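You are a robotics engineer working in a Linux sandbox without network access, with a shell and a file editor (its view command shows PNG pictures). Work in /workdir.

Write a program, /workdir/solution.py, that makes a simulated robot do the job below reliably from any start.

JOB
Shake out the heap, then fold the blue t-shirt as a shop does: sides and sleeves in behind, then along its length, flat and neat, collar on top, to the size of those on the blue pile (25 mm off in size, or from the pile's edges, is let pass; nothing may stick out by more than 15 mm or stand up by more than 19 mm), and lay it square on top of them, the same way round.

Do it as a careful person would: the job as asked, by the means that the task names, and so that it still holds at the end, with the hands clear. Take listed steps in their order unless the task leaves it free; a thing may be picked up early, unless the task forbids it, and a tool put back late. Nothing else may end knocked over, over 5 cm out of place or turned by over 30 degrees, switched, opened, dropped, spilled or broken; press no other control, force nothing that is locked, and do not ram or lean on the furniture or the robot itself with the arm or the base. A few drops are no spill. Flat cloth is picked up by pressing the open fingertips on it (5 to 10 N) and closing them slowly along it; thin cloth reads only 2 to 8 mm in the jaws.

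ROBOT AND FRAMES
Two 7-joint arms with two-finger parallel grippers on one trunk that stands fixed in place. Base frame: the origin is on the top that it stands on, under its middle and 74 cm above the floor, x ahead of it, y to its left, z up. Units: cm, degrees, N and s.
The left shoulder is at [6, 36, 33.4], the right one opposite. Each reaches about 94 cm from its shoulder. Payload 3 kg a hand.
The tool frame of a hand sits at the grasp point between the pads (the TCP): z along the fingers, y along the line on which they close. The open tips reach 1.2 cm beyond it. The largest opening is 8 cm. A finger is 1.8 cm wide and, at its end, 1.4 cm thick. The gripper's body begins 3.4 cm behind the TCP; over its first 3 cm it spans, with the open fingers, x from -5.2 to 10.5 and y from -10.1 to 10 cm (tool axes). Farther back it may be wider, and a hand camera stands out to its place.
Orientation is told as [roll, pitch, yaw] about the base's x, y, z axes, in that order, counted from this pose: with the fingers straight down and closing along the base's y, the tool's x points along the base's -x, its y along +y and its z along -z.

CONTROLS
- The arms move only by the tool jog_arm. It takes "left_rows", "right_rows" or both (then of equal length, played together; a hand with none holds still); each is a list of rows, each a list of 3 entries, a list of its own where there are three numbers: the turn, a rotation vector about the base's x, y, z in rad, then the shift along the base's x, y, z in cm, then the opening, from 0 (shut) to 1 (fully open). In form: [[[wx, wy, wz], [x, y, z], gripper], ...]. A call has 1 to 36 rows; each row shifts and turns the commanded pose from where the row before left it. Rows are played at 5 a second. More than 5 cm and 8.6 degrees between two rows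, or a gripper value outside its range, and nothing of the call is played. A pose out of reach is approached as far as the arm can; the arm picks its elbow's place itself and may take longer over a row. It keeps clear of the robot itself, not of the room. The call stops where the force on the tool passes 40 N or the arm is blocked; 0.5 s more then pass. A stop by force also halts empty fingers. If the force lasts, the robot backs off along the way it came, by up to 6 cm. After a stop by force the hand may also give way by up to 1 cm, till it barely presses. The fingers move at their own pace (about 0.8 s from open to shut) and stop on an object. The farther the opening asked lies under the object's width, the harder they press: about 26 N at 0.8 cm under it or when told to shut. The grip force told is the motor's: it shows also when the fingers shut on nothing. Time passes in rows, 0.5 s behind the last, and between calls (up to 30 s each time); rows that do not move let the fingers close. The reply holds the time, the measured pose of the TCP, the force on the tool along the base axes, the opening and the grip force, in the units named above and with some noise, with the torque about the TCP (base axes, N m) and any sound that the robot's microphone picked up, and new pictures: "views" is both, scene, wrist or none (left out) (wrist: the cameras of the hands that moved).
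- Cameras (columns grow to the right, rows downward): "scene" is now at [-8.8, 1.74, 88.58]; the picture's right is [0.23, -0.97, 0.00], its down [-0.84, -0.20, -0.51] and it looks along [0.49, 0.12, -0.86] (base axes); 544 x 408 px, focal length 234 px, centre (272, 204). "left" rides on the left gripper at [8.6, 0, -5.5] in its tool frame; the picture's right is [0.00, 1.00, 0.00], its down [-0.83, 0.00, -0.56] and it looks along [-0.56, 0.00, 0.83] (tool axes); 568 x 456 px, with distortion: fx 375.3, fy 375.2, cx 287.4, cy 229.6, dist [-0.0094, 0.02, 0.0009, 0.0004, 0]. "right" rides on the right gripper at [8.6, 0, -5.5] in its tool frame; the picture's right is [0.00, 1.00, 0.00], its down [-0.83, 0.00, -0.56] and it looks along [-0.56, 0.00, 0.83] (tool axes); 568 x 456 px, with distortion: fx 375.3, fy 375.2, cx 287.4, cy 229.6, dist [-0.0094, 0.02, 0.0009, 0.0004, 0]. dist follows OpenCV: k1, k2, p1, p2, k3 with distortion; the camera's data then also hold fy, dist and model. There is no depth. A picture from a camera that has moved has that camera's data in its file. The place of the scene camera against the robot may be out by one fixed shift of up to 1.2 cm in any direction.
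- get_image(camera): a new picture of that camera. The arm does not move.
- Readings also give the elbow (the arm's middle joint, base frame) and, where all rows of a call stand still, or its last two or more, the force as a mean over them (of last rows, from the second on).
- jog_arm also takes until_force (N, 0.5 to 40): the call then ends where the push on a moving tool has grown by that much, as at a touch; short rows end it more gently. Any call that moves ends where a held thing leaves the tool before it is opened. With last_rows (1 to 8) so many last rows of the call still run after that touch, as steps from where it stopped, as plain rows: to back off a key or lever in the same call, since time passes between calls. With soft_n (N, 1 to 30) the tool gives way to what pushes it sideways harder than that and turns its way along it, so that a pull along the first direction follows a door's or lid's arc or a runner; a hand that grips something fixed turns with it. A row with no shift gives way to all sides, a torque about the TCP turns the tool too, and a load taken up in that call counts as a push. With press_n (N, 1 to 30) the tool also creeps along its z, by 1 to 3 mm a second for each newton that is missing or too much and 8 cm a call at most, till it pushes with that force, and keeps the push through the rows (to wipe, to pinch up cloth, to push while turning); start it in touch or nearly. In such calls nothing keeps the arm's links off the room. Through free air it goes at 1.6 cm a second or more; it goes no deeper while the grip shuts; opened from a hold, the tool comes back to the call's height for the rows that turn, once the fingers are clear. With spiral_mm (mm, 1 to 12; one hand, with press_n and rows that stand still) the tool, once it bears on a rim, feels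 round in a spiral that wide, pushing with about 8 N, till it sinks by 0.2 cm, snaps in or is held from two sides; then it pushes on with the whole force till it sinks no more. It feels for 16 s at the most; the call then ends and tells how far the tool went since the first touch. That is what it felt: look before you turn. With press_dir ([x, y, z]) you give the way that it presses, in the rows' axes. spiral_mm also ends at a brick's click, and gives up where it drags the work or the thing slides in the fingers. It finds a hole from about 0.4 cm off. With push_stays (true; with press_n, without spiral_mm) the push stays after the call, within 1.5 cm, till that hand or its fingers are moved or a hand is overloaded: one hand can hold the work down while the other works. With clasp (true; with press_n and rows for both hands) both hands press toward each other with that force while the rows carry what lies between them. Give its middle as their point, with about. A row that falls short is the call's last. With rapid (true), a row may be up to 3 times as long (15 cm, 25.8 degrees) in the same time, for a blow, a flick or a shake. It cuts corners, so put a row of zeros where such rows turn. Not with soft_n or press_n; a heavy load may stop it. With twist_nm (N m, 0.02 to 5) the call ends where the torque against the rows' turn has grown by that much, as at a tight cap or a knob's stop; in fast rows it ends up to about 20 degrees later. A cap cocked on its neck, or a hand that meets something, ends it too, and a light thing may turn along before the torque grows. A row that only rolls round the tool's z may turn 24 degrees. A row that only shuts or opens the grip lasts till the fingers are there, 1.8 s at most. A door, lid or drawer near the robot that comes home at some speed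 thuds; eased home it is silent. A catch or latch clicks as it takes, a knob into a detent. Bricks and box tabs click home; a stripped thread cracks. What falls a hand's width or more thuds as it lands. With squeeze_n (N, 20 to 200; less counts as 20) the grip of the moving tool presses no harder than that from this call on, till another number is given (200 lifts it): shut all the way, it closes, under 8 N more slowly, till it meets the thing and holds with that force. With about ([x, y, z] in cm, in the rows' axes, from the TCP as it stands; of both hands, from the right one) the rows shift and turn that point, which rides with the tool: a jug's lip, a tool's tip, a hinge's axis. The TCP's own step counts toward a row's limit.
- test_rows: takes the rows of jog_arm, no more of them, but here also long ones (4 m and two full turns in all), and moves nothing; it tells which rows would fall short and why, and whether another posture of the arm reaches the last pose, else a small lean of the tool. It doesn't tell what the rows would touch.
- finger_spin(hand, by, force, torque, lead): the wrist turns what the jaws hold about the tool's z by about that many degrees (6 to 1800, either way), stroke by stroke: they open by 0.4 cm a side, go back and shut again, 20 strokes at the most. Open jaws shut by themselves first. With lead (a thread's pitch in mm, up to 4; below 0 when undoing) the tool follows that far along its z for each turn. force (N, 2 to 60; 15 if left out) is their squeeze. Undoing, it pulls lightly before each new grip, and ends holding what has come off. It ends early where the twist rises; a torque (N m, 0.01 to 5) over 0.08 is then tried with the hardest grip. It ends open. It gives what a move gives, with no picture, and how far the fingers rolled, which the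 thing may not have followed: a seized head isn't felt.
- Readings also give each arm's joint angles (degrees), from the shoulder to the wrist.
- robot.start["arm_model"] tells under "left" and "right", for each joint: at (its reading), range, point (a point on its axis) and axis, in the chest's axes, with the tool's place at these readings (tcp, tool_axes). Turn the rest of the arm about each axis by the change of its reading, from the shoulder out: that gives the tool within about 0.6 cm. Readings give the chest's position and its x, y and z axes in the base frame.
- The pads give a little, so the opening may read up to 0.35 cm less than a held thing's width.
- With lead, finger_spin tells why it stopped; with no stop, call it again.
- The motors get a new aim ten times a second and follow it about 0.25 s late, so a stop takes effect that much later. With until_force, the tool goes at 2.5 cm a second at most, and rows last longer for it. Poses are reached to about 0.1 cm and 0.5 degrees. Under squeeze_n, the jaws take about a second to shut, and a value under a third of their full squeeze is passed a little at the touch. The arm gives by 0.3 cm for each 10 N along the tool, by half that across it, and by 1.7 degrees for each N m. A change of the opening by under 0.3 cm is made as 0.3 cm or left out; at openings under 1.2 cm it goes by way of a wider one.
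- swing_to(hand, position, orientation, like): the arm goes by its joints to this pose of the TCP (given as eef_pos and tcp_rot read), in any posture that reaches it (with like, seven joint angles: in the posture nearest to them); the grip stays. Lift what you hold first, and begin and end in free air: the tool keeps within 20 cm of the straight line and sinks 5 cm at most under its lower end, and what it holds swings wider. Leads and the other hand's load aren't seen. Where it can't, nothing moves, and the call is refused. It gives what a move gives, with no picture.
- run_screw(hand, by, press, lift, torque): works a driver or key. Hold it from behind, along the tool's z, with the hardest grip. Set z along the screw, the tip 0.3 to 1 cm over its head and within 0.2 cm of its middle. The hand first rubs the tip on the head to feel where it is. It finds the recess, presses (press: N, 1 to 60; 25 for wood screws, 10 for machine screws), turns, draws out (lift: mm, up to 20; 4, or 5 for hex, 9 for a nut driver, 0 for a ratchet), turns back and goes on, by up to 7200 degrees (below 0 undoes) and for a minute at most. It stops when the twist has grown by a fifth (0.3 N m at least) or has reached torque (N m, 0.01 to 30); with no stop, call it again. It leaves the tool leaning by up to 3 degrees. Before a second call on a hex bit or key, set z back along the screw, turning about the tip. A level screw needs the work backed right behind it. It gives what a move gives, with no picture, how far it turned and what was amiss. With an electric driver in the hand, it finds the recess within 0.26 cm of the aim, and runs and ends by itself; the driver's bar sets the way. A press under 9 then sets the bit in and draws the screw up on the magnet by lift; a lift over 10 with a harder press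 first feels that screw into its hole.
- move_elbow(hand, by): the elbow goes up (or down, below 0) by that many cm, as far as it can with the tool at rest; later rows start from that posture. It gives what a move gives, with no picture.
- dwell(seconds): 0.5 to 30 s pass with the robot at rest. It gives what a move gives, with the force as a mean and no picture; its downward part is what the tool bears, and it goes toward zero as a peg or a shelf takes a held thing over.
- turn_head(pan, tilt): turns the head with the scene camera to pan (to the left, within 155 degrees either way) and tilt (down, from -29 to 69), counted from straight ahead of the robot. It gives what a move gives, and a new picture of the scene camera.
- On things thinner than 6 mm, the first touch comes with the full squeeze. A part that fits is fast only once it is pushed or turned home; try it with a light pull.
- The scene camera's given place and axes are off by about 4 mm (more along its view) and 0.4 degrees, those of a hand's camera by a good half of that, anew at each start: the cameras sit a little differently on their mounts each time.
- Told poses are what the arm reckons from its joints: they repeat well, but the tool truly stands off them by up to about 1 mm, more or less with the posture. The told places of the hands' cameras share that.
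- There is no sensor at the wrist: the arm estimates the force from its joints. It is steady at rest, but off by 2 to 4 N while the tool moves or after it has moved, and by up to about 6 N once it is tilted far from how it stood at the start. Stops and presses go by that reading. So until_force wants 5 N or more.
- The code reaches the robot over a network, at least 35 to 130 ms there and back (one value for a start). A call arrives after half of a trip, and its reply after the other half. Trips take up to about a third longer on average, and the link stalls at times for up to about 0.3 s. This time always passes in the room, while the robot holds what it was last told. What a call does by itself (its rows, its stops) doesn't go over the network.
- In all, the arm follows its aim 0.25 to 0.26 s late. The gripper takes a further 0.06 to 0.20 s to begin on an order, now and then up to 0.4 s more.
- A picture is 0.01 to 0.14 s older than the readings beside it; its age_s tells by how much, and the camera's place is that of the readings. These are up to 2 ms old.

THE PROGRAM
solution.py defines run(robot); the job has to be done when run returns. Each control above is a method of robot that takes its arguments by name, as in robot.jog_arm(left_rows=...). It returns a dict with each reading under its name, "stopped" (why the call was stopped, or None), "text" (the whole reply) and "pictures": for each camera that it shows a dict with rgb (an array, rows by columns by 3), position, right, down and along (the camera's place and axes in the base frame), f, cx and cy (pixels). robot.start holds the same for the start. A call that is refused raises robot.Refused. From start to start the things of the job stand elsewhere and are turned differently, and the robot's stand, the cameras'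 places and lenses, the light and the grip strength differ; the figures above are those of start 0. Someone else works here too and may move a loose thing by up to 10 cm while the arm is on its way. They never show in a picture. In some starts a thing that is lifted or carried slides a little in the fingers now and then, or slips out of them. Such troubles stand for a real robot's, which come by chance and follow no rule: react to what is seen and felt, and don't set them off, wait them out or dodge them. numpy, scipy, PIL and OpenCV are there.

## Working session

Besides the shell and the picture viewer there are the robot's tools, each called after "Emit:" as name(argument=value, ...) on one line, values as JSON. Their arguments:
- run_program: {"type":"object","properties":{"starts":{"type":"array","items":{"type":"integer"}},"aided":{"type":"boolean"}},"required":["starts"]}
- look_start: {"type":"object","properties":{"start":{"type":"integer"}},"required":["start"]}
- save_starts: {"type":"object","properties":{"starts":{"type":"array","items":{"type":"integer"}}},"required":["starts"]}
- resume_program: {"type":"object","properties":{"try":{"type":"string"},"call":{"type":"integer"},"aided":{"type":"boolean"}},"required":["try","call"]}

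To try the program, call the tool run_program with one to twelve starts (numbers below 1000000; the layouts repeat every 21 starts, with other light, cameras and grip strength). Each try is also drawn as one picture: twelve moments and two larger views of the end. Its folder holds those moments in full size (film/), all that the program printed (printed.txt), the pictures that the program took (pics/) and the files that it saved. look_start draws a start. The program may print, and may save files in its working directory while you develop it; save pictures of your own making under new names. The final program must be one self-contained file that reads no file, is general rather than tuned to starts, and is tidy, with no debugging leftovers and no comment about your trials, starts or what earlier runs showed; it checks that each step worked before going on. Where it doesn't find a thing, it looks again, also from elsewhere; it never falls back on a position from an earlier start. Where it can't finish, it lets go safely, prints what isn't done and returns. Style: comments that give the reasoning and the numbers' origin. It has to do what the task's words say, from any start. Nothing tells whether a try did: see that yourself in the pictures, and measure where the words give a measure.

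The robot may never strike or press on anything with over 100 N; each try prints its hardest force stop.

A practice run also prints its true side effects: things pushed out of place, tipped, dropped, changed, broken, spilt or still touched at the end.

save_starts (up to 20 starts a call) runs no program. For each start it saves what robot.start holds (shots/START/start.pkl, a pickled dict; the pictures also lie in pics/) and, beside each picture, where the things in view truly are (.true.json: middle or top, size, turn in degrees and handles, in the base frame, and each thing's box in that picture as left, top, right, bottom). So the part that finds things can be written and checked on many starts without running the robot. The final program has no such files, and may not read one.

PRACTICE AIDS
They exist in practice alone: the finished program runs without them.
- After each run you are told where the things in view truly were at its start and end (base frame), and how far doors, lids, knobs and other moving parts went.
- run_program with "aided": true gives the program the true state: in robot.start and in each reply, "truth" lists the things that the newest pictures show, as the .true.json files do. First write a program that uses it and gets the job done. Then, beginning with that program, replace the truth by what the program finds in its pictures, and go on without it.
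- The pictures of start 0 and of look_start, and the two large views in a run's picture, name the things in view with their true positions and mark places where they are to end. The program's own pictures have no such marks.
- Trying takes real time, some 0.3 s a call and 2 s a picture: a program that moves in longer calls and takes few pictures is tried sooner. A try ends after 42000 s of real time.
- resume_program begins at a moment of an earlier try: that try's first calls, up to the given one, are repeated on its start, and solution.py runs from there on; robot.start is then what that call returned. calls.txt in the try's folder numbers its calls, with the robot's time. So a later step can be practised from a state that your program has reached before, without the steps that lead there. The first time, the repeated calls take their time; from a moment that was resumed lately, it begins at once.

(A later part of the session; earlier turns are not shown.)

```bash
cd /workdir && for k in 0 1 2 3 4 5 6 7 8 9 10 11; do echo "== $k"; sed -E 's/np\.(float64|False_|True_)/\1/g; s/float64//g; s/array//g' runs/017_start$k/printed.txt | grep -v " pinch " | head -7 | cut -c1-200; done
```

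```text
== 0
  2 t=4 find_pile Rect(35.3 59.9 a=1.3 35.3x27.4) [('folde', [35.1, 60.3, 3.7], 92.0), ('folde', [34.5, 59.8, 1.7], 89.0)]
 19 t=42 hold_up ('diagonal', False_, (45.0)) ({'left': (0, 1.2), 'right': (2, 2.7)}, (2.5), ([ 3, 12, 20, 44, 45, 45, 45, 44, 39, 34]), 'span 66.0')
 27 t=64 hold_up ('side', True_, (43.0)) ({'left': (0, 1.1), 'right': (3, 1.6)}, (0.0), ([40, 43, 43, 44, 44, 46, 49, 63, 49, 50]), 'span 54.6')
 31 t=75 fold_line {'left': ([42.8, 23. ]), 'right': ([ 40. , -35.5])} 
FLAW the shirt is not as wide as the pile
Attempt 1 failed: a hand did not get where it was sent
 63 t=151 hold_up ('diagonal', False_, (25.5)) ({'left': (2, 0.9), 'right': (0, 8.6)}, (1.5), ([13, 13, 20, 23, 22, 16, 21, 25, 16,  7]), 'span 65.9')
== 1
  2 t=3 find_pile Rect(35.2 62.1 a=5.0 35.0x27.5) [('folde', [34.9, 62.1, 3.7], 95.0), ('folde', [34.5, 61.2, 1.7], 93.0)]
 17 t=40 hold_up ('sleeve left', True_, (56.5)) ({'left': (3, 1.9), 'right': (2, 2.1)}, (4.5), ([ 8, 21, 40, 55, 55, 54, 54, 54, 54, 54]), 'span 54.6')
 25 t=66 hold_up ('sleeve left', False_, (60.0)) ({'left': (3, 1.9), 'right': (0, 3.4)}, (0.5), ([39, 45, 51, 55, 58, 58, 49, 49, 45, 36]), 'span 54.6')
 34 t=90 hold_up ('other', True_, (54.0)) ({'left': (3, 2.0), 'right': (2, 2.8)}, (6.0), ([ 4, 10, 37, 48, 50, 52, 52, 53, 53, 52]), 'span 54.7')
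 47 t=118 hold_up ('sleeves', False_, (44.0)) ({'left': (0, 2.0), 'right': (2, 2.7)}, (10.5), ([ 6, 43, 44, 44, 44, 43, 41, 36, 33, 23]), 'span 66.1')
Setting the shirt down: a hand did not get where it was sent
 72 t=177 hold_up ('diagonal', False_, (50.5)) ({'left': (0, 2.0), 'right': (2, 1.3)}, (9.5), ([ 7, 17, 38, 50, 49, 48, 45, 41, 36, 32]), 'span 66.0')
== 2
  2 t=3 find_pile Rect(34.5 57.1 a=2.6 35.1x27.7) [('folde', [34.3, 57.1, 3.7], 93.0)]
 19 t=43 hold_up ('diagonal', False_, (47.0)) ({'left': (0, 2.2), 'right': (2, 2.2)}, (3.0), ([ 1, 10, 20, 47, 46, 45, 45, 43, 42, 34]), 'span 65.9')
 27 t=68 hold_up ('side', True_, (38.5)) ({'left': (0, 2.1), 'right': (3, 1.5)}, (2.5), ([36, 37, 40, 41, 45, 47, 58, 63, 50, 52]), 'span 54.6')
FLAW the side was not laid flat
Attempt 1 failed: the side was not laid flat
 51 t=125 hold_up ('other', False_, (58.5)) ({'left': (3, 2.0), 'right': (1, 12.8)}, (5.5), ([ 5, 27, 32, 39, 44, 48, 51, 54, 57, 32]), 'span 54.7')
 61 t=149 hold_up ('other', False_, (49.5)) ({'left': (3, 2.1), 'right': (1, 7.2)}, (8.5), ([ 3, 20, 27, 33, 36, 40, 43, 44, 46, 25]), 'span 54.5')
== 3
  2 t=3 find_pile Rect(35.4 51.8 a=2.0 35.4x27.8) [('folde', [35.3, 51.8, 3.7], 92.0), ('folde', [34.7, 51.3, 1.7], 89.0)]
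 19 t=43 hold_up ('diagonal', False_, (49.0)) ({'left': (0, 1.5), 'right': (2, 2.1)}, (4.0), ([ 5, 15, 24, 49, 48, 47, 47, 45, 40, 35]), 'span 66.1')
 27 t=68 hold_up ('side', True_, (40.5)) ({'left': (0, 1.5), 'right': (3, 1.6)}, (3.0), ([39, 39, 41, 45, 48, 51, 65, 63, 54, 55]), 'span 54.6')
 31 t=80 fold_line {'left': ([45. , 19.2]), 'right': ([ 38.8, -35.5])} 
Attempt 1 failed: a hand did not get where it was sent
 61 t=153 hold_up ('other', False_, (38.5)) ({'left': (2, 22.4), 'right': (0, 7.6)}, (10.0), ([28, 27, 31, 30, 28, 31, 34, 36, 38, 21]), 'span 54.5')
 73 t=182 hold_up ('diagonal', False_, (45.0)) ({'left': (3, 27.7), 'right': (0, 4.2)}, (2.0), ([15, 29, 27, 26, 30, 35, 40, 45, 27,  6]), 'span 66.1')
== 4
  2 t=3 find_pile Rect(33.6 56.3 a=-5.9 34.8x27.3) [('folde', [33.0, 56.6, 3.7], 84.0)]
 19 t=42 hold_up ('diagonal', False_, (45.5)) ({'left': (0, 2.3), 'right': (2, 2.0)}, (2.0), ([ 3, 13, 21, 45, 44, 43, 42, 40, 38, 30]), 'span 65.9')
 27 t=65 hold_up ('side', True_, (40.75)) ({'left': (0, 2.3), 'right': (3, 1.6)}, (1.0), ([39, 40, 41, 41, 42, 43, 52, 68, 49, 50]), 'span 54.6')
 31 t=78 fold_line {'left': ([46.8, 20.8]), 'right': ([ 39.8, -34.2])} 
FLAW the shirt is not as wide as the pile
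Attempt 1 failed: a hand did not get where it was sent
 63 t=154 hold_up ('sleeve left', False_, (28.0)) ({'left': (0, 4.6), 'right': (2, 26.8)}, (0.0), ([ 5, 27, 27, 26, 26, 26, 25, 24, 18,  8]), 'span 65.9')
== 5
  2 t=3 find_pile Rect(33.6 59.0 a=-4.4 35.4x27.6) [('folde', [32.9, 58.9, 3.7], 86.0)]
 19 t=45 hold_up ('diagonal', False_, (46.5)) ({'left': (0, 1.7), 'right': (2, 1.6)}, (2.5), ([ 4, 14, 22, 45, 46, 46, 45, 43, 40, 34]), 'span 66.0')
 27 t=69 hold_up ('side', True_, (42.5)) ({'left': (0, 1.6), 'right': (3, 1.9)}, (2.0), ([39, 41, 44, 45, 47, 49, 52, 64, 52, 55]), 'span 54.7')
 31 t=79 fold_line {'left': ([44. , 24.2]), 'right': ([ 40.3, -34.8])} 
Attempt 1 failed: a hand did not get where it was sent
 62 t=146 hold_up ('other', False_, (28.0)) ({'left': (2, 3.3), 'right': (0, 7.7)}, (3.5), ([17, 17, 17, 18, 24, 27, 24, 19, 13,  8]), 'span 54.7')
 72 t=173 hold_up ('other', False_, (21.0)) ({'left': (2, 3.4), 'right': (0, 1.4)}, (2.0), ([20, 21, 21, 20, 19, 19, 17, 14, 10,  6]), 'span 54.7')
== 6
  2 t=3 find_pile Rect(33.3 59.4 a=6.9 35.4x27.8) [('folde', [33.2, 59.8, 3.7], 98.0), ('folde', [32.9, 58.6, 1.7], 95.0)]
 19 t=42 hold_up ('sleeves', True_, (50.25)) ({'left': (3, 0.5), 'right': (2, 0.9)}, (0.5), ([ 3,  9, 50, 51, 51, 50, 50, 49, 48,  4]), 'span 65.9')
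 29 t=66 hold_up ('diagonal', False_, (45.0)) ({'left': (0, 3.5), 'right': (2, 0.9)}, (7.5), ([ 5, 16, 24, 45, 44, 42, 39, 36, 30, 20]), 'span 66.1')
 37 t=89 hold_up ('other', True_, (65.0)) ({'left': (0, 3.4), 'right': (3, 1.3)}, (1.5), ([ 2,  3, 31, 36, 39, 42, 62, 64, 48, 45]), 'span 52.5')
 49 t=115 hold_up ('diagonal', True_, (48.0)) ({'left': (1, 2.2), 'right': (3, 1.3)}, (7.0), ([ 6, 16, 26, 47, 46, 45, 44, 43, 35, 31]), 'span 66.0')
 57 t=137 hold_up ('side', False_, (42.5)) ({'left': (1, 2.3), 'right': (2, 1.7)}, (2.5), ([44, 42, 42, 44, 46, 48, 53, 58, 56, 55]), 'span 54.5')
 69 t=165 hold_up ('sleeves', False_, (44.0)) ({'left': (0, 1.6), 'right': (2, 1.6)}, (8.0), ([ 3, 15, 46, 45, 45, 43, 41, 36, 29, 19]), 'span 66.0')
== 7
  2 t=3 find_pile Rect(33.9 57.1 a=3.7 35.5x27.8) [('folde', [33.6, 57.3, 3.7], 94.0)]
 19 t=44 hold_up ('diagonal', False_, (46.5)) ({'left': (0, 1.4), 'right': (2, 2.3)}, (3.0), ([ 5, 14, 23, 46, 46, 46, 45, 43, 37, 29]), 'span 65.8')
 27 t=66 hold_up ('side', True_, (40.5)) ({'left': (0, 1.4), 'right': (3, 2.5)}, (1.0), ([36, 40, 41, 43, 45, 47, 54, 62, 63, 30]), 'span 54.2')
FLAW the side was not laid flat
Attempt 1 failed: the side was not laid flat
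 53 t=125 hold_up ('diagonal', True_, (45.0)) ({'left': (1, 1.8), 'right': (3, 3.8)}, (10.5), ([ 7, 15, 23, 45, 45, 43, 40, 36, 26, 18]), 'span 66.0')
 61 t=146 hold_up ('side', False_, (39.25)) ({'left': (1, 1.8), 'right': (2, 1.9)}, (1.0), ([36, 38, 40, 41, 44, 46, 63, 49, 49, 49]), 'span 54.3')
== 8
  2 t=3 find_pile Rect(32.4 59.8 a=14.2 35.2x27.6) [('folde', [31.9, 59.4, 3.7], 105.0)]
 19 t=45 hold_up ('diagonal', False_, (47.0)) ({'left': (0, 2.2), 'right': (2, 2.1)}, (3.0), ([ 3, 13, 21, 46, 47, 46, 46, 44, 43, 35]), 'span 66.0')
 27 t=69 hold_up ('side', True_, (44.5)) ({'left': (0, 2.0), 'right': (3, 1.6)}, (1.5), ([42, 44, 44, 45, 46, 48, 51, 62, 54, 55]), 'span 54.7')
 31 t=80 fold_line {'left': ([45.3, 22.2]), 'right': ([ 39. , -35.5])} 
FLAW the shirt is not as wide as the pile
Attempt 1 failed: a hand did not get where it was sent
 63 t=161 hold_up ('sleeve left', False_, (39.5)) ({'left': (0, 2.1), 'right': (2, 27.8)}, (3.5), ([12, 28, 39, 38, 35, 32, 29, 25, 26, 12]), 'span 66.0')
== 9
  2 t=3 find_pile Rect(32.4 61.7 a=9.3 35.4x27.6) [('folde', [32.0, 61.4, 3.7], 100.0)]
 17 t=38 hold_up ('other', True_, (55.0)) ({'left': (3, 0.7), 'right': (2, 1.5)}, (9.0), ([ 9, 15, 37, 53, 54, 54, 54, 54, 55, 54]), 'span 54.6')
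 29 t=68 hold_up ('sleeves', False_, (45.25)) ({'left': (3, 0.7), 'right': (1, 1.3)}, (13.5), ([13, 29, 38, 42, 44, 46, 48, 40, 18,  7]), 'span 65.8')
 37 t=90 hold_up ('sleeve left', True_, (65.5)) ({'left': (2, 4.5), 'right': (1, 1.3)}, (0.5), ([49, 48, 46, 56, 65, 59, 45, 39, 17,  0]), 'span 52.1')
 45 t=111 hold_up ('other', False_, (51.5)) ({'left': (2, 4.7), 'right': (3, 2.1)}, (5.5), ([16, 32, 47, 48, 48, 49, 50, 51, 51, 50]), 'span 54.5')
 57 t=138 hold_up ('sleeves', False_, (50.5)) ({'left': (2, 1.7), 'right': (3, 2.1)}, (4.0), ([ 3,  8, 50, 50, 50, 51, 50, 50, 50,  9]), 'span 65.9')
Setting the shirt down: a hand did not get where it was sent
== 10
  2 t=4 find_pile Rect(35.1 48.6 a=-1.1 35.5x27.7) [('folde', [35.2, 48.2, 3.7], 89.0), ('folde', [34.7, 48.0, 1.7], 87.0)]
 19 t=49 hold_up ('diagonal', False_, (48.0)) ({'left': (0, 2.8), 'right': (2, 2.2)}, (8.5), ([ 7, 15, 34, 47, 46, 45, 45, 42, 36, 33]), 'span 66.0')
 27 t=71 hold_up ('side', True_, (43.75)) ({'left': (0, 2.8), 'right': (3, 2.0)}, (2.0), ([29, 40, 46, 47, 47, 46, 58, 59, 60, 58]), 'span 54.6')
FLAW the side was not laid flat
Attempt 1 failed: the side was not laid flat
 53 t=136 hold_up ('other', False_, (39.5)) ({'left': (2, 16.9), 'right': (0, 1.4)}, (3.5), ([23, 25, 32, 38, 35, 31, 35, 34, 24, 11]), 'span 66.1')
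 63 t=159 hold_up ('other', True_, (42.0)) ({'left': (2, 17.1), 'right': (0, 2.3)}, (9.5), ([24, 25, 29, 35, 40, 39, 36, 37, 38, 21]), 'span 54.5')
== 11
  2 t=3 find_pile Rect(32.6 62.5 a=-12.5 35.5x27.7) [('folde', [32.3, 62.8, 3.7], 78.0)]
 19 t=46 hold_up ('diagonal', False_, (47.5)) ({'left': (0, 0.5), 'right': (2, 2.1)}, (3.0), ([ 3, 13, 22, 46, 47, 46, 47, 45, 44, 34]), 'span 65.8')
 27 t=67 hold_up ('side', True_, (42.0)) ({'left': (0, 0.5), 'right': (3, 1.8)}, (1.5), ([38, 41, 42, 43, 44, 46, 49, 67, 50, 53]), 'span 54.5')
 31 t=80 fold_line {'left': ([42. , 21.8]), 'right': ([ 38.8, -34.2])} 
FLAW a corner sticks out at the side
Attempt 1 failed: a corner sticks out at the side
 62 t=152 hold_up ('other', False_, (54.5)) ({'left': (3, 1.2), 'right': (1, 5.6)}, (5.5), ([ 6, 27, 35, 41, 46, 49, 53, 54, 28, 18]), 'span 66.0')
```

```bash
cd /workdir && for k in 0 1 3 4 5 6 7 9; do echo "== $k"; grep -v truth runs/017_start$k/log.txt | sed -E 's/ F \[[^]]*\]//g; s/, /,/g' | grep -B3 "did not get" | cut -c1-210 | head -14; done; grep -h "force\|blocked" runs/017_start*/log.txt | sed -E 's/, /,/g' | cut -c1-330 | head -30
```

```text
== 0
40 jog_arm t=100.8 real=3 L [43.21,0.07,51.0] [-9,27,-5] 7.97 E [15,30,64] R [50.14,-38.01,25.93] [10,0,90] 8.0 E [10,-36,66] 
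PRINT FLAW the shirt is not as wide as the pile
41 jog_arm t=102.0 real=2 L [46.29,-15.81,41.79] [-16,22,-8] 7.97 E [22,24,59] R [50.11,-38.06,25.95] [10,0,90] 8.0 E [10,-36,66] 
PRINT Attempt 1 failed: a hand did not get where it was sent
--
       [ 0.7, 0.7, 0. ],
       [ 0. , 0. ,-1. ]]))}
143 jog_arm t=343.4 real=19 L [36.24,-13.96,28.91] [-14,16,-77] 7.97 E [21,23,60] R [50.06,-32.0,25.03] [15,-10,89] 0.41 E [12,-36,65] 
PRINT Setting the shirt down: a hand did not get where it was sent
== 1
       [ 0.3, 1. , 0. ],
       [ 0. , 0. ,-1. ]]))}
50 jog_arm t=125.9 real=14 L [37.55,-15.43,29.14] [-8,13,-73] 8.0 E [21,23,60] R [50.06,-31.95,23.95] [15,-10,89] 0.46 E [13,-36,65] 
PRINT Setting the shirt down: a hand did not get where it was sent
--
93 jog_arm t=237.9 real=3 L [43.09,0.05,50.84] [-9,28,-5] 8.0 E [15,30,64] R [50.0,-37.96,25.96] [10,0,90] 7.98 E [10,-36,66] 
PRINT FLAW the shirt is not as wide as the pile
94 jog_arm t=239.9 real=2 L [46.19,-15.65,42.03] [-16,22,-7] 8.0 E [22,24,60] R [50.0,-37.97,25.97] [10,0,90] 7.98 E [10,-36,66] 
PRINT Attempt 1 failed: a hand did not get where it was sent
--
PRINT FLAW the shirt does not lie at its full length
PRINT FLAW the print is not in the middle
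137 jog_arm t=348.7 real=1 L [46.42,-15.82,41.74] [-16,22,-8] 8.0 E [22,24,59] R [50.0,-37.98,26.0] [10,0,90] 8.0 E [10,-36,66] 
PRINT Attempt 2 failed: a hand did not get where it was sent
== 3
== see_strip
40 jog_arm t=105.1 real=3 L [42.9,-0.01,51.03] [-9,27,-5] 7.99 E [15,31,64] R [49.97,-37.93,26.02] [10,0,90] 7.99 E [10,-36,66] 
41 jog_arm t=106.6 real=2 L [46.37,-15.98,41.73] [-16,22,-8] 7.99 E [23,25,59] R [49.97,-37.99,26.0] [10,0,90] 7.99 E [10,-36,66] 
PRINT Attempt 1 failed: a hand did not get where it was sent
--
       [ 0. , 0. ,-1. ]]))}
76 swing_to t=191.4 real=29 L [50.05,32.05,20.94] [-15,-10,-89] 0.63 E [14,36,65] R [35.98,-0.01,31.96] [17,17,82] 7.99 E [12,-29,65] 
77 jog_arm t=192.8 real=21 L [49.99,32.17,20.94] [-15,-10,-89] 0.63 E [14,36,65] R [38.08,18.12,16.74] [5,7,72] 7.99 E [19,-17,57] 
PRINT Setting the shirt down: a hand did not get where it was sent
--
== see_strip
131 jog_arm t=342.2 real=3 L [43.08,0.03,51.02] [-9,27,-6] 7.96 E [15,31,64] R [50.04,-37.86,26.13] [10,0,90] 7.99 E [10,-36,66] 
132 jog_arm t=344.3 real=2 L [46.33,-15.76,41.92] [-16,22,-7] 7.96 E [23,25,59] R [50.03,-37.86,26.02] [10,0,90] 7.99 E [10,-36,66] 
PRINT Attempt 2 failed: a hand did not get where it was sent
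== 4
40 jog_arm t=104.3 real=3 L [43.15,0.07,50.9] [-9,28,-5] 8.0 E [15,31,64] R [50.01,-37.93,26.0] [10,0,90] 7.96 E [10,-36,66] 
PRINT FLAW the shirt is not as wide as the pile
41 jog_arm t=105.6 real=1 L [46.34,-15.87,41.9] [-16,22,-8] 8.0 E [22,24,59] R [50.0,-38.03,26.04] [10,0,90] 7.96 E [10,-36,66] 
PRINT Attempt 1 failed: a hand did not get where it was sent
--
       [ 0. , 0. ,-1. ]]))}
106 swing_to t=261.3 real=19 L [35.98,-12.02,32.04] [-18,17,-83] 7.98 E [21,24,60] R [49.98,-32.07,26.46] [16,-10,89] 0.56 E [12,-36,66] 
107 jog_arm t=262.1 real=11 L [36.98,-14.45,29.92] [-11,15,-75] 7.98 E [21,24,60] R [49.99,-32.04,26.46] [15,-10,89] 0.56 E [12,-36,66] 
PRINT Setting the shirt down: a hand did not get where it was sent
== 5
== see_strip
41 jog_arm t=101.5 real=2 L [42.92,0.07,51.04] [-9,27,-5] 7.94 E [15,31,64] R [50.02,-38.0,26.02] [10,0,90] 8.0 E [10,-36,66] 
42 jog_arm t=102.8 real=2 L [46.35,-15.89,41.83] [-16,22,-8] 7.94 E [22,24,59] R [50.01,-38.0,25.99] [10,0,90] 8.0 E [10,-36,66] 
PRINT Attempt 1 failed: a hand did not get where it was sent
== 6
       [ 0. , 0. ,-1. ]]))}
72 swing_to t=173.1 real=28 L [36.05,-12.09,32.06] [-17,17,-82] 8.02 E [20,24,60] R [50.06,-32.07,23.98] [15,-10,89] 0.38 E [13,-36,65] 
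73 jog_arm t=173.8 real=12 L [37.02,-14.99,29.76] [-9,14,-74] 8.02 E [20,23,60] R [50.05,-32.06,23.97] [15,-10,89] 0.38 E [13,-36,65] 
PRINT Setting the shirt down: a hand did not get where it was sent
--
130 swing_to t=303.8 real=49 L [36.06,-11.89,32.06] [-18,17,-82] 8.02 E [19,24,61] R [50.07,-32.02,31.55] [15,-10,89] 0.46 E [10,-37,66] 
131 jog_arm t=305.3 real=30 L [23.85,-26.18,9.43] [0,1,-46] 8.02 E [18,13,54] R [50.05,-32.05,31.53] [15,-10,89] 0.46 E [10,-37,66] 
132 jog_arm t=306.1 real=15 L [23.87,-26.23,8.98] [0,1,-46] 8.02 E [18,13,54] R [50.07,-32.03,31.53] [15,-10,89] 0.46 E [10,-37,66] 
PRINT Setting the shirt down: a hand did not get where it was sent
--
       [ 0. , 0. ,-1. ]]))}
207 swing_to t=486.6 real=11 L [36.05,-11.96,32.01] [-18,17,-83] 8.02 E [21,24,60] R [49.97,-32.02,26.76] [15,-10,89] 0.38 E [11,-36,66] 
208 jog_arm t=487.4 real=6 L [37.24,-14.78,29.78] [-10,14,-75] 8.02 E [21,23,60] R [50.0,-31.97,26.78] [15,-10,89] 0.38 E [11,-36,66] 
PRINT Setting the shirt down: a hand did not get where it was sent
== 7
       [ 0. , 0. ,-1. ]]))}
74 swing_to t=174.4 real=21 L [35.95,-12.01,31.98] [-18,17,-83] 8.0 E [20,24,60] R [50.01,-32.0,26.51] [15,-10,89] 0.47 E [12,-37,66] 
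75 jog_arm t=175.2 real=14 L [36.8,-14.74,29.96] [-11,14,-75] 8.0 E [20,23,60] R [50.01,-31.98,26.53] [15,-10,89] 0.47 E [12,-37,66] 
PRINT Setting the shirt down: a hand did not get where it was sent
== 9
       [ 0.8, 0.6, 0. ],
       [ 0. , 0. ,-1. ]]))}
60 jog_arm t=146.2 real=25 L [21.44,-26.38,11.71] [-2,3,-60] 7.98 E [19,14,54] R [50.1,-32.03,30.62] [15,-10,89] 0.44 E [10,-36,66] 
PRINT Setting the shirt down: a hand did not get where it was sent
--
       [ 0. , 0. ,-1. ]]))}
234 jog_arm t=592.5 real=17 L [23.39,-25.04,9.19] [0,1,-51] 8.0 E [18,14,54] R [49.97,-31.96,29.47] [15,-10,89] 0.38 E [10,-37,66] 
235 jog_arm t=594.1 real=18 L [23.31,-25.14,8.62] [0,1,-50] 8.0 E [18,14,54] R [50.0,-31.92,29.48] [15,-10,89] 0.38 E [10,-37,66] 
PRINT Setting the shirt down: a hand did not get where it was sent
34 jog_arm t=79.5 real=12 L [42.9,21.44,1.51] [0,0,-90] 4.61 F [0.9,2.1,4.1] E [24,30,60] R [40.09,-33.86,1.66] [0,10,90] 4.61 F [-0.2,3.2,1.7] E [24,-36,61] stopped in row 3 (right hand): the force on the tool passed its limit at 56 N (the readings are from after the stop); the commanded pose is now the measured one
70 jog_arm t=167.7 real=43 L [46.92,12.44,60.13] [-12,-20,-88] 0.41 F [-0.5,-2.5,3.1] E [8,35,66] R [46.82,-18.41,69.55] [9,-22,90] 0.38 F [1.6,6.9,-4.5] E [10,-35,66] stopped in row 8 (left hand): the force on the tool changed by as much as was asked; the commanded pose now lies on the row's line,as far along as the tool got
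96 jog_arm t=228.5 real=37 L [49.99,32.03,15.5] [-15,-10,-89] 0.41 F [-1.0,1.2,1.4] E [18,35,64] R [23.88,-9.97,1.59] [0,12,16] 1.19 F [-2.0,2.9,10.2] E [21,-27,61] stopped in row 1 (right hand): the force on the tool passed its limit at 47 N (the readings are from after the stop); the commanded pose is now the measured one
104 jog_arm t=260.7 real=99 L [46.82,21.26,59.99] [-13,-20,-88] 0.44 F [2.4,-8.9,3.6] E [6,32,66] R [46.74,-27.45,69.52] [8,-22,90] 0.76 F [2.2,9.7,-2.0] E [10,-37,66] stopped in row 18 (right hand): the force on the tool changed by as much as was asked; the commanded pose now lies on the row's line,as far along as the tool got
125 jog_arm t=312.7 real=60 L [46.9,19.98,60.05] [-13,-20,-88] 0.34 F [0.6,-9.2,4.3] E [7,36,66] R [46.79,-26.13,69.3] [9,-21,90] 0.67 F [2.3,9.9,-2.0] E [10,-37,66] stopped in row 14 (right hand): the force on the tool changed by as much as was asked; the commanded pose now lies on the row's line,as far along as the tool got
34 jog_arm t=84.3 real=10 L [42.18,20.12,1.72] [1,0,-90] 4.58 F [-0.7,0.2,3.0] E [24,30,60] R [38.85,-32.63,1.72] [0,18,90] 4.61 F [-0.3,0.5,3.3] E [23,-37,61] stopped in row 3 (right hand): the force on the tool passed its limit at 53 N (the readings are from after the stop); the commanded pose is now the measured one
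34 jog_arm t=85.8 real=11 L [45.15,17.6,1.71] [1,0,-90] 4.59 F [-1.8,-0.8,1.0] E [25,29,59] R [38.81,-33.96,1.75] [0,20,90] 4.59 F [-0.2,0.1,5.6] E [23,-37,61] stopped in row 3 (right hand): the force on the tool passed its limit at 52 N (the readings are from after the stop); the commanded pose is now the measured one
125 jog_arm t=317.8 real=20 L [44.11,13.37,1.49] [0,0,-90] 4.66 F [0.0,-0.3,1.2] E [26,29,58] R [40.19,-35.08,1.77] [0,8,90] 4.59 F [-1.1,-0.2,3.2] E [24,-36,61] stopped in row 3 (right hand): the force on the tool passed its limit at 51 N (the readings are from after the stop); the commanded pose is now the measured one
35 jog_arm t=84.6 real=12 L [44.11,22.68,1.44] [0,0,-90] 2.73 F [-4.5,-1.9,7.6] E [25,30,60] R [40.29,-33.06,1.56] [1,4,90] 2.64 F [0.2,-2.5,12.7] E [24,-35,61] stopped in row 1 (right hand): the force on the tool passed its limit at 55 N (the readings are from after the stop); the commanded pose is now the measured one
153 jog_arm t=368.3 real=39 L [46.96,20.58,60.01] [-12,-20,-88] 0.0 F [-1.6,-2.0,-0.2] E [7,36,66] R [46.95,-26.57,69.62] [9,-21,89] 0.47 F [0.0,1.2,-1.6] E [10,-37,66] stopped in row 16 (left hand): the force on the tool changed by as much as was asked; the commanded pose now lies on the row's line,as far along as the tool got
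36 jog_arm t=85.7 real=68 L [46.91,23.25,60.05] [-12,-20,-88] 0.46 F [0.3,-6.3,0.7] E [6,34,66] R [46.96,-29.23,69.63] [8,-22,90] 0.61 F [-0.1,9.7,-2.0] E [10,-37,66] stopped in row 17 (left hand): the force on the tool changed by as much as was asked; the commanded pose now lies on the row's line,as far along as the tool got
149 jog_arm t=354.1 real=43 L [46.89,22.56,60.04] [-12,-20,-88] 0.3 F [1.1,-9.8,1.2] E [6,31,66] R [46.7,-28.66,69.78] [9,-22,90] 0.33 F [0.6,9.5,-1.8] E [10,-37,66] stopped in row 18 (left hand): the force on the tool changed by as much as was asked; the commanded pose now lies on the row's line,as far along as the tool got
34 jog_arm t=84.3 real=11 L [45.36,20.6,1.56] [0,0,-90] 4.6 F [2.0,1.6,2.7] E [25,30,59] R [39.04,-33.81,1.66] [0,18,90] 4.6 F [0.6,0.7,3.0] E [23,-37,61] stopped in row 3 (right hand): the force on the tool passed its limit at 56 N (the readings are from after the stop); the commanded pose is now the measured one
100 jog_arm t=256.8 real=48 L [46.86,18.34,60.06] [-12,-20,-88] 0.34 F [2.3,-6.8,6.5] E [6,34,66] R [46.76,-24.21,69.69] [9,-21,90] 0.46 F [-2.0,6.9,-3.6] E [10,-36,66] stopped in row 14 (left hand): the force on the tool changed by as much as was asked; the commanded pose now lies on the row's line,as far along as the tool got
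36 jog_arm t=87.0 real=72 L [46.83,23.06,59.72] [-13,-20,-88] 0.53 F [-0.1,-7.4,0.6] E [6,37,66] R [46.95,-29.02,69.84] [9,-21,90] 0.32 F [-1.0,7.1,-1.3] E [10,-36,66] stopped in row 19 (left hand): the force on the tool changed by as much as was asked; the commanded pose now lies on the row's line,as far along as the tool got
89 jog_arm t=215.2 real=65 L [46.81,20.19,60.05] [-12,-20,-88] 0.73 F [-0.2,-7.3,1.8] E [6,36,66] R [46.93,-26.13,69.7] [9,-22,90] 0.4 F [-2.5,6.3,-1.0] E [10,-36,66] stopped in row 14 (left hand): the force on the tool changed by as much as was asked; the commanded pose now lies on the row's line,as far along as the tool got
156 jog_arm t=394.6 real=62 L [46.99,17.95,60.0] [-13,-20,-88] 0.63 F [0.0,-8.8,1.7] E [7,36,66] R [46.97,-23.89,69.71] [9,-21,90] 0.36 F [-0.4,4.8,-1.9] E [10,-36,66] stopped in row 14 (left hand): the force on the tool changed by as much as was asked; the commanded pose now lies on the row's line,as far along as the tool got
197 jog_arm t=500.6 real=48 L [46.84,18.9,60.17] [-12,-20,-88] 0.53 F [-0.6,-7.8,1.7] E [6,32,66] R [46.74,-24.99,69.52] [9,-22,90] 0.59 F [-0.3,8.4,-1.6] E [10,-36,66] stopped in row 14 (right hand): the force on the tool changed by as much as was asked; the commanded pose now lies on the row's line,as far along as the tool got
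```

```bash
cd /workdir; ls; ls tries 2>/dev/null | tail -30; wc -l src/*.py; cat src/a_robot.py
```

```text
armstart.py
core.py
dry7.py
dry8.py
exp3.py
exp4.py
exp5.py
exp6.py
exp7.py
exp8.py
hang.py
kin.py
lg
lib0.py
lib1.py
lib2.py
lib3.py
lib4.py
log.txt
mk
mock.py
montage.py
ov.py
ov2.py
picks.py
pics
pile.py
pile2.py
pk.py
res1.py
res2.py
runs
shots
solution.py
src
start0
stereo.py
t
util.py
  376 src/a_robot.py
  112 src/b_see.py
  169 src/c_pile.py
  402 src/d_cloth.py
   59 src/shim.py
 1118 total
"""Shake out a t-shirt, fold it as a shop does and lay it on the pile.

1. Shake out: the hands pass the shirt from corner to corner, shaking it each time, till they
   hold it by one side (sleeve in the right hand, hem in the left) with the print toward the robot.
2. Sides in: it is laid face up, lifted by the line on which that side folds, and laid again in
   an S, which puts both sides and sleeves behind. That leaves a strip across the table.
3. Along its length: the strip is lifted by its middle and the hem half drawn under the collar half.
4. Onto the pile: a folded shirt keeps its shape only while two hands draw it over a surface, and
   the right hand cannot do that where the pile stands. So the pile is slid on its board to the
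   shirt, the shirt is drawn up onto it, and the pile is slid back to its place.
Each step is checked in a picture; a poor result is shaken out and folded again.

Units are cm, degrees and N, in the base frame.
"""
import cv2
import numpy as np
from scipy import ndimage as ndi
from scipy.spatial.transform import Rotation

HANDS = ('left', 'right')
SIDE = {'left': 1, 'right': -1}
OTHER = {'left': 'right', 'right': 'left'}
FAST = dict(rapid=True, step=9, turn=16)  # for empty hands: about 60 % of the longest rapid row


class Failed(Exception):
    """A step did not leave what the next one needs."""


class Empty(Failed):
    """A hand that should hold cloth holds none."""


def both(f):
    return {h: f(h) for h in HANDS}


# ---------------------------------------------------------------- geometry

DOWN = np.diag([-1., 1., -1.])  # the tool's axes at roll, pitch and yaw 0


def unit(angle):
    return np.array([np.cos(np.radians(angle)), np.sin(np.radians(angle))])


def heading(d):
    return np.degrees(np.arctan2(d[1], d[0]))


def nearest_angle(angle, wanted, period):
    return (angle - wanted + period / 2) % period - period / 2 + wanted


def rotation(vector):
    return cv2.Rodrigues(np.asarray(vector, float))[0]


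def rotation_vector(R):
    return cv2.Rodrigues(R)[0].ravel()


def tool(yaw, lean_x=0, lean_y=0):
    """Tool axes: fingers down and turned by yaw, then leant so that they point toward +x and +y."""
    return rotation(np.radians([lean_y, -lean_x, 0])) @ rotation([0, 0, np.radians(yaw)]) @ DOWN


def tool_angles(R):
    """The arguments of tool() that give R."""
    lean = unit(heading(R[:, 2])) * np.degrees(np.arccos(np.clip(-R[2, 2], -1, 1)))
    return np.r_[-heading((tool(0, *lean).T @ R)[:, 0]), lean]


def across(hand, lean_x=0, lean_in=0):
    """Fingers that close along x, across an edge stretched between the hands; camera outward."""
    return tool(-SIDE[hand] * 90, lean_x, -SIDE[hand] * lean_in)


class Rect:
    """A rectangle on the table. u runs from its collar end to its other end, v to the left of u."""

    def __init__(self, centre, angle, length=0.0, width=0.0):
        self.centre, self.angle = np.array(centre, float), angle
        self.length, self.width = length, width
        self.u, self.v = unit(angle), unit(angle + 90)

    @staticmethod
    def around(points, angle):
        """The smallest one round the points, with u within 45 degrees of that angle."""
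        axes = Rect((0, 0), nearest_angle(cv2.minAreaRect(points.astype(np.float32))[2], angle, 90))
        q = axes.local(points)
        return Rect(axes.at(*(q.min(0) + q.max(0)) / 2), axes.angle, *np.ptp(q, axis=0))

    def at(self, along, aside):
        return self.centre + self.u * along + self.v * aside

    def local(self, points):
        return (points - self.centre) @ np.c_[self.u, self.v]

    def outside(self, points):
        """How far each point lies beyond the edges (below 0: inside)."""
        return (np.abs(self.local(points)) - [self.length / 2, self.width / 2]).max(-1)

    def moved(self, centre, angle):
        return Rect(centre, angle, self.length, self.width)


# ---------------------------------------------------------------- the arms

class Arm:
    """An arm's kinematics. The robot does not keep its elbows off the walls, so each path is
    followed on this model before it is played."""

    UPPER, FORE = 32.7, 39.3  # shoulder to elbow and elbow to wrist, as arm_model has them
    HAND, OFFSET = 21.0, 8.8  # the wrist lies this far behind the TCP and beside the tool's axis

    def __init__(self, start, hand):
        model, chest = start['arm_model'][hand], np.array(start['chest position'])
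        self.side = SIDE[hand]
        self.at, self.range = np.array(model['at']), np.array(model['range'])
        self.points = np.array(model['point']) + chest
        self.axes = np.array(model['axis']) / np.linalg.norm(model['axis'], axis=1)[:, None]
        self.tcp, self.tool = np.array(model['tcp']) + chest, np.array(model['tool_axes']).T
        self.shoulder = self.points[1]

    def forward(self, q):
        """TCP, tool axes, and the joints' points and axes at these joint angles."""
        R, t, points, axes = np.eye(3), np.zeros(3), np.empty((7, 3)), np.empty((7, 3))
        for i, angle in enumerate(np.radians(q - self.at)):
            points[i], axes[i] = R @ self.points[i] + t, R @ self.axes[i]
            turn = rotation(axes[i] * angle)
            R, t = turn @ R, turn @ (t - points[i]) + points[i]
        return R @ self.tcp + t, R @ self.tool, points, axes

    def step(self, q, p, R, swivel=0.0):
        """A damped least-squares step toward a pose, swinging the elbow by swivel on the way.
        Gives the new angles, and the joints' points and the pose's error before the step."""
        tcp, axes_now, points, axes = self.forward(q)
        error = np.r_[(p - tcp) / 100, 0.3 * rotation_vector(R @ axes_now.T)]  # 1 rad counts as 0.3 m
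        r = (tcp - points) / 100
        speed = axes[:, [1, 2, 0]] * r[:, [2, 0, 1]] - axes[:, [2, 0, 1]] * r[:, [1, 2, 0]]
        J = np.vstack([speed.T, 0.3 * axes.T])
        d = J.T @ np.linalg.solve(J @ J.T + (1e-4 + error @ error / 2) * np.eye(6), error)
        if swivel:
            free = np.linalg.svd(J)[2][-1]
            elbow = np.cross(axes[:3], points[3] - points[:3]).T @ free[:3]
            sense = np.sign(elbow @ np.cross(points[4] - points[0], points[3] - points[0]))
            d += free * np.radians(swivel) * sense
        d *= min(1, 0.3 / (np.abs(d).max() + 1e-9))
        return np.clip(q + np.degrees(d), *self.range.T), points, 100 * np.linalg.norm(error)

    @staticmethod
    def swivel(points):
        """The elbow's angle from the top of its circle round the line from shoulder to wrist."""
        line = (points[4] - points[0]) / np.linalg.norm(points[4] - points[0])
        level, elbow = np.cross([0, 0, 1], line), points[3] - points[0]
        return np.degrees(np.arctan2(elbow @ level, elbow @ np.cross(line, level)))

    def room(self, q, points, walls_only=False):
        """What is left, in cm, before the elbow or wrist meets the wall behind, the wall on the
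        right or the head's post (the links' thickness is allowed for); also, scaled to match,
        before a joint's limit or a low elbow."""
        elbow = points[3]
        walls = min(elbow[0] + 11, elbow[1] + 40, points[4:, 1].min() + 46, np.hypot(*elbow[:2]) - 18)
        if walls_only:
            return walls
        joints = np.minimum(q - self.range[:, 0], self.range[:, 1] - q).min()
        return min(walls, (joints - 2) / 2, (60 - abs(self.swivel(points))) / 5)

    def follow(self, q, poses, walls_only=False):
        """How many of the poses the arm passes with room to spare, and the least room on the way."""
        least = 99
        needed = min(-2 if walls_only else 0, self.room(q, self.forward(q)[2], walls_only) - 0.3)
        for n, (p, R, _) in enumerate(poses):
            for _ in range(4):
                q, points, error = self.step(q, p, R)
            room = self.room(q, points, walls_only)
            if room < needed or (error > 1.5 and not walls_only):
                return n, least
            least = min(least, room)
        return len(poses), least

    def rise(self, reach):
        """The upper arm's angle over the level (rad), elbow up, with the wrist at shoulder + reach."""
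        d = np.linalg.norm(reach, axis=-1)
        cosine = (self.UPPER ** 2 + d * d - self.FORE ** 2) / (2 * self.UPPER * d)
        return np.arcsin(reach[..., 2] / d) + np.arccos(np.clip(cosine, -1, 1))

    def postures(self, q):
        """Other joint angles for the same pose: elbow up, then swung ever farther to each side."""
        p, R, points, _ = self.forward(q)
        reach = points[4] - points[0]
        upright = q
        for roll in (0, 60, -60):
            # The elbow sits 14.6 degrees off the upper arm's axis.
            k = [-self.side * heading(reach), 90 - 14.6 - np.degrees(self.rise(reach)), 0, q[3], 0, 60, q[6] + roll]
            k = np.clip(k, *self.range.T)
            for _ in range(25):
                k, _, error = self.step(k, p, R)
            if error < 0.05:
                upright = k
                break
        for steps in (0, 2, -2, 4, -4, 6, -6):
            k = upright
            for swivel in [8 * np.sign(steps)] * abs(steps) + [0] * 3:
                k = self.step(k, p, R, swivel)[0]
            yield k

    def eased(self, p, R, axis=None):
        """R, leant (about axis, or toward the shoulder) by the least that keeps the wrist 27 to
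        67 cm from the shoulder, where the arm is neither folded up nor stretched out, and the
        elbow off the walls."""
        level = np.r_[unit(heading(p - self.shoulder) - 90), 0]
        axis = level if axis is None else axis
        leans, z = np.radians(np.arange(-70, 71, 2.0))[:, None], R[:, 2]
        z = z * np.cos(leans) + np.cross(axis, z) * np.sin(leans) + axis * (axis @ z) * (1 - np.cos(leans))
        beside = np.cross(level, z)
        beside /= np.linalg.norm(beside, axis=1)[:, None]
        reach = p - self.HAND * z - self.OFFSET * beside - self.shoulder
        d = np.linalg.norm(reach, axis=1)
        outward = reach[:, :2] / np.linalg.norm(reach[:, :2], axis=1)[:, None]
        elbow = self.shoulder[:2] + self.UPPER * np.cos(self.rise(reach))[:, None] * outward
        lack = np.maximum.reduce([d - 67, 27 - d, -8 - elbow[:, 0], -41 - elbow[:, 1], 0 * d])
        return rotation(axis * leans[np.argmin(lack + 0.5 * np.abs(leans[:, 0])), 0]) @ R

    def wound(self, p, yaw):
        """That yaw, give or take full turns, as the last joint's range allows it at p. The range's
        middle is 45 degrees off the line from the shoulder."""
        return nearest_angle(yaw, heading(p - self.shoulder) - 45 * self.side, 360)


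class Bot:
    """The robot, moved along waypoints (position, tool axes, opening; None keeps what is),
    and what it knows of the job."""

    def __init__(self, robot):
        self.robot, self.state = robot, robot.start
        self.arm = both(lambda h: Arm(robot.start, h))
        self.grip = both(lambda h: 1.0)
        self.pile = None  # where the pile is
        self.home = None  # where it belongs, while it is away from there
        self.flaws = None  # on the last attempt: what is amiss, in place of starting over

    def call(self, name, **arguments):
        try:
            self.state = getattr(self.robot, name)(**arguments)
        except self.robot.Refused as why:
            raise Failed(f'{name} was refused: {why}')
        return self.state

    def pos(self, hand):
        return np.array(self.state[hand + '_eef_pos'], float)

    def rot(self, hand):
        return Rotation.from_euler('xyz', self.state[hand + '_tcp_rot'], degrees=True).as_matrix() @ DOWN

    def joints(self, hand):
        return np.array(self.state[hand + '_joint angles'], float)

    def holds(self, hand):
        """Cloth reads 2 mm or more in the jaws, nothing reads about 0."""
        return self.grip[hand] == 0 and self.state[hand + '_opening'] > 0.12

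    def check_hold(self, hands=HANDS):
        for h in hands:
            if not self.holds(h):
                raise Empty(f'the {h} hand has no cloth')

    def require(self, ok, flaw):
        if not ok and self.flaws is None:
            raise Failed(flaw)
        if not ok:
            self.flaws.append(flaw)

    def path(self, ways, step=4.8, turn=8.4, ease=True):
        """The waypoints cut into rows' poses, equally many for each hand. With ease, the tool
        may lean where the arm needs it."""
        poses = {h: [] for h in ways}
        now = {h: (self.pos(h), self.rot(h), self.grip[h]) for h in ways}
        for waypoints in zip(*ways.values()):
            goal, angles, swing, rows = {}, {}, {}, 1
            for h, waypoint in zip(ways, waypoints):
                arm = self.arm[h]
                p, R, grip = (old if new is None else new for new, old in zip(waypoint, now[h]))
                p = np.array(p, float)
                R = arm.eased(p, R) if ease and waypoint[1] is not None else R
                goal[h], angles[h] = (p, R, grip), tool_angles(now[h][1])
                swing[h] = tool_angles(R) - angles[h]
                swing[h][0] = nearest_angle(swing[h][0], 0, 360)
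                if abs(swing[h][0]) > 90:  # a big turn goes the way round that the wrist can
                    swing[h][0] = arm.wound(p, angles[h][0] + swing[h][0]) - arm.wound(now[h][0], angles[h][0])
                rows = max(rows, np.linalg.norm(p - now[h][0]) / step, 1.04 * np.linalg.norm(swing[h]) / turn)
            for t in np.linspace(0, 1, int(np.ceil(rows)) + 1)[1:]:
                for h in ways:
                    p, R = now[h][0] + (goal[h][0] - now[h][0]) * t, tool(*(angles[h] + swing[h] * t))
                    poses[h].append((p, self.arm[h].eased(p, R) if ease and t < 1 else R, goal[h][2]))
            now = goal
        return poses

    def posture(self, hand, poses, spare=0):
        """Give the arm the posture in which it gets farthest along the poses, and tell how many
        of them to play next. The posture is changed only well above the table."""
        arm, q = self.arm[hand], self.joints(hand)
        n, room = arm.follow(q, poses)
        high, empty = self.pos(hand)[2] > 12, self.grip[hand] > 0
        twisted = empty and (abs(q[2]) > 45 or abs(arm.swivel(arm.forward(q)[2])) > 30)
        if high and (n < len(poses) or twisted or (spare and room < spare)):
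            best, score = q, n + min(room, 3) / 10 - 0.5 * twisted
            for k in arm.postures(q):
                strays = np.linalg.norm(arm.forward((q + k) / 2)[0] - self.pos(hand))
                if arm.room(k, arm.forward(k)[2]) < 0 or (strays > 4 and not empty):
                    continue
                passed, room = arm.follow(k, poses)
                if passed + min(room, 3) / 10 > score + 0.05 and (passed == len(poses) or n < 4):
                    best, score = k, passed + min(room, 3) / 10
                if score >= len(poses) + 0.25:
                    break
            if best is not q and self.swing(hand, self.state, best):
                n = arm.follow(self.joints(hand), poses)[0]
        if n < len(poses) and (n < 4 or not high):  # the robot copes with its own limits
            n = arm.follow(self.joints(hand), poses, walls_only=True)[0]
        return n if n == len(poses) else max(n - 1, min(n, 1))

    def swing(self, hand, readings, joints):
        try:
            self.call('swing_to', hand=hand, position=list(readings[hand + '_eef_pos']),
                      orientation=list(readings[hand + '_tcp_rot']), like=[float(a) for a in joints])
        except Failed:
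            return False
        return True

    def prepare(self, ease=True, **ways):
        """Choose the postures now for a path on which they cannot be changed."""
        for hand, poses in self.path(ways, ease=ease).items():
            self.posture(hand, poses, spare=1.0)

    def move(self, left=None, right=None, step=4.8, turn=8.4, ease=True, views='none', touch=False, **options):
        """Go along the waypoints, by at most step and turn a row. Tells whether the move was
        stopped, which is a failure unless a touch was expected."""
        ways = {h: w if isinstance(w, list) else [w] for h, w in zip(HANDS, (left, right)) if w is not None}
        poses = self.path(ways, step, turn, ease)
        goal = {h: poses[h][-1][0] for h in ways}
        longest = np.array([0.149, 4.99]) * (3 if options.get('rapid') else 1)  # a row's limits
        while True:
            n = min(36, *(self.posture(h, poses[h]) for h in ways))
            if n == 0:
                raise Failed('there is no room for the arm')
            rows = {h + '_rows': [] for h in ways}
            for h in ways:
                p, R = self.pos(h), self.rot(h)
                for to_p, to_R, self.grip[h] in poses[h][:n]:
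                    w, d = (v * min(1, most / (np.linalg.norm(v) + 1e-9))
                            for v, most in zip((rotation_vector(to_R @ R.T), to_p - p), longest))
                    rows[h + '_rows'].append([w.tolist(), d.tolist(), float(self.grip[h])])
                    p, R = p + d, rotation(w) @ R
                poses[h] = poses[h][n:]
            done = not any(poses.values())
            stopped = self.call('jog_arm', views=views if done or touch else 'none', **rows, **options)['stopped']
            if stopped and touch:
                return True
            if stopped:
                self.check_hold([h for h in ways if self.grip[h] == 0])
                raise Failed(stopped)
            if done:
                break
        if any(np.linalg.norm(self.pos(h) - goal[h]) > 3 for h in ways):
            raise Failed('a hand did not get where it was sent')
        return False

    def jog(self, hands, shifts, **options):
        """The same plain rows for each of these hands, with the fingers shut."""
        self.grip.update({h: 0.0 for h in hands})
        rows = [[[0, 0, 0], [0, 0, z], 0] for z in shifts]
        return self.call('jog_arm', **{h + '_rows': rows for h in hands}, **options)
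```

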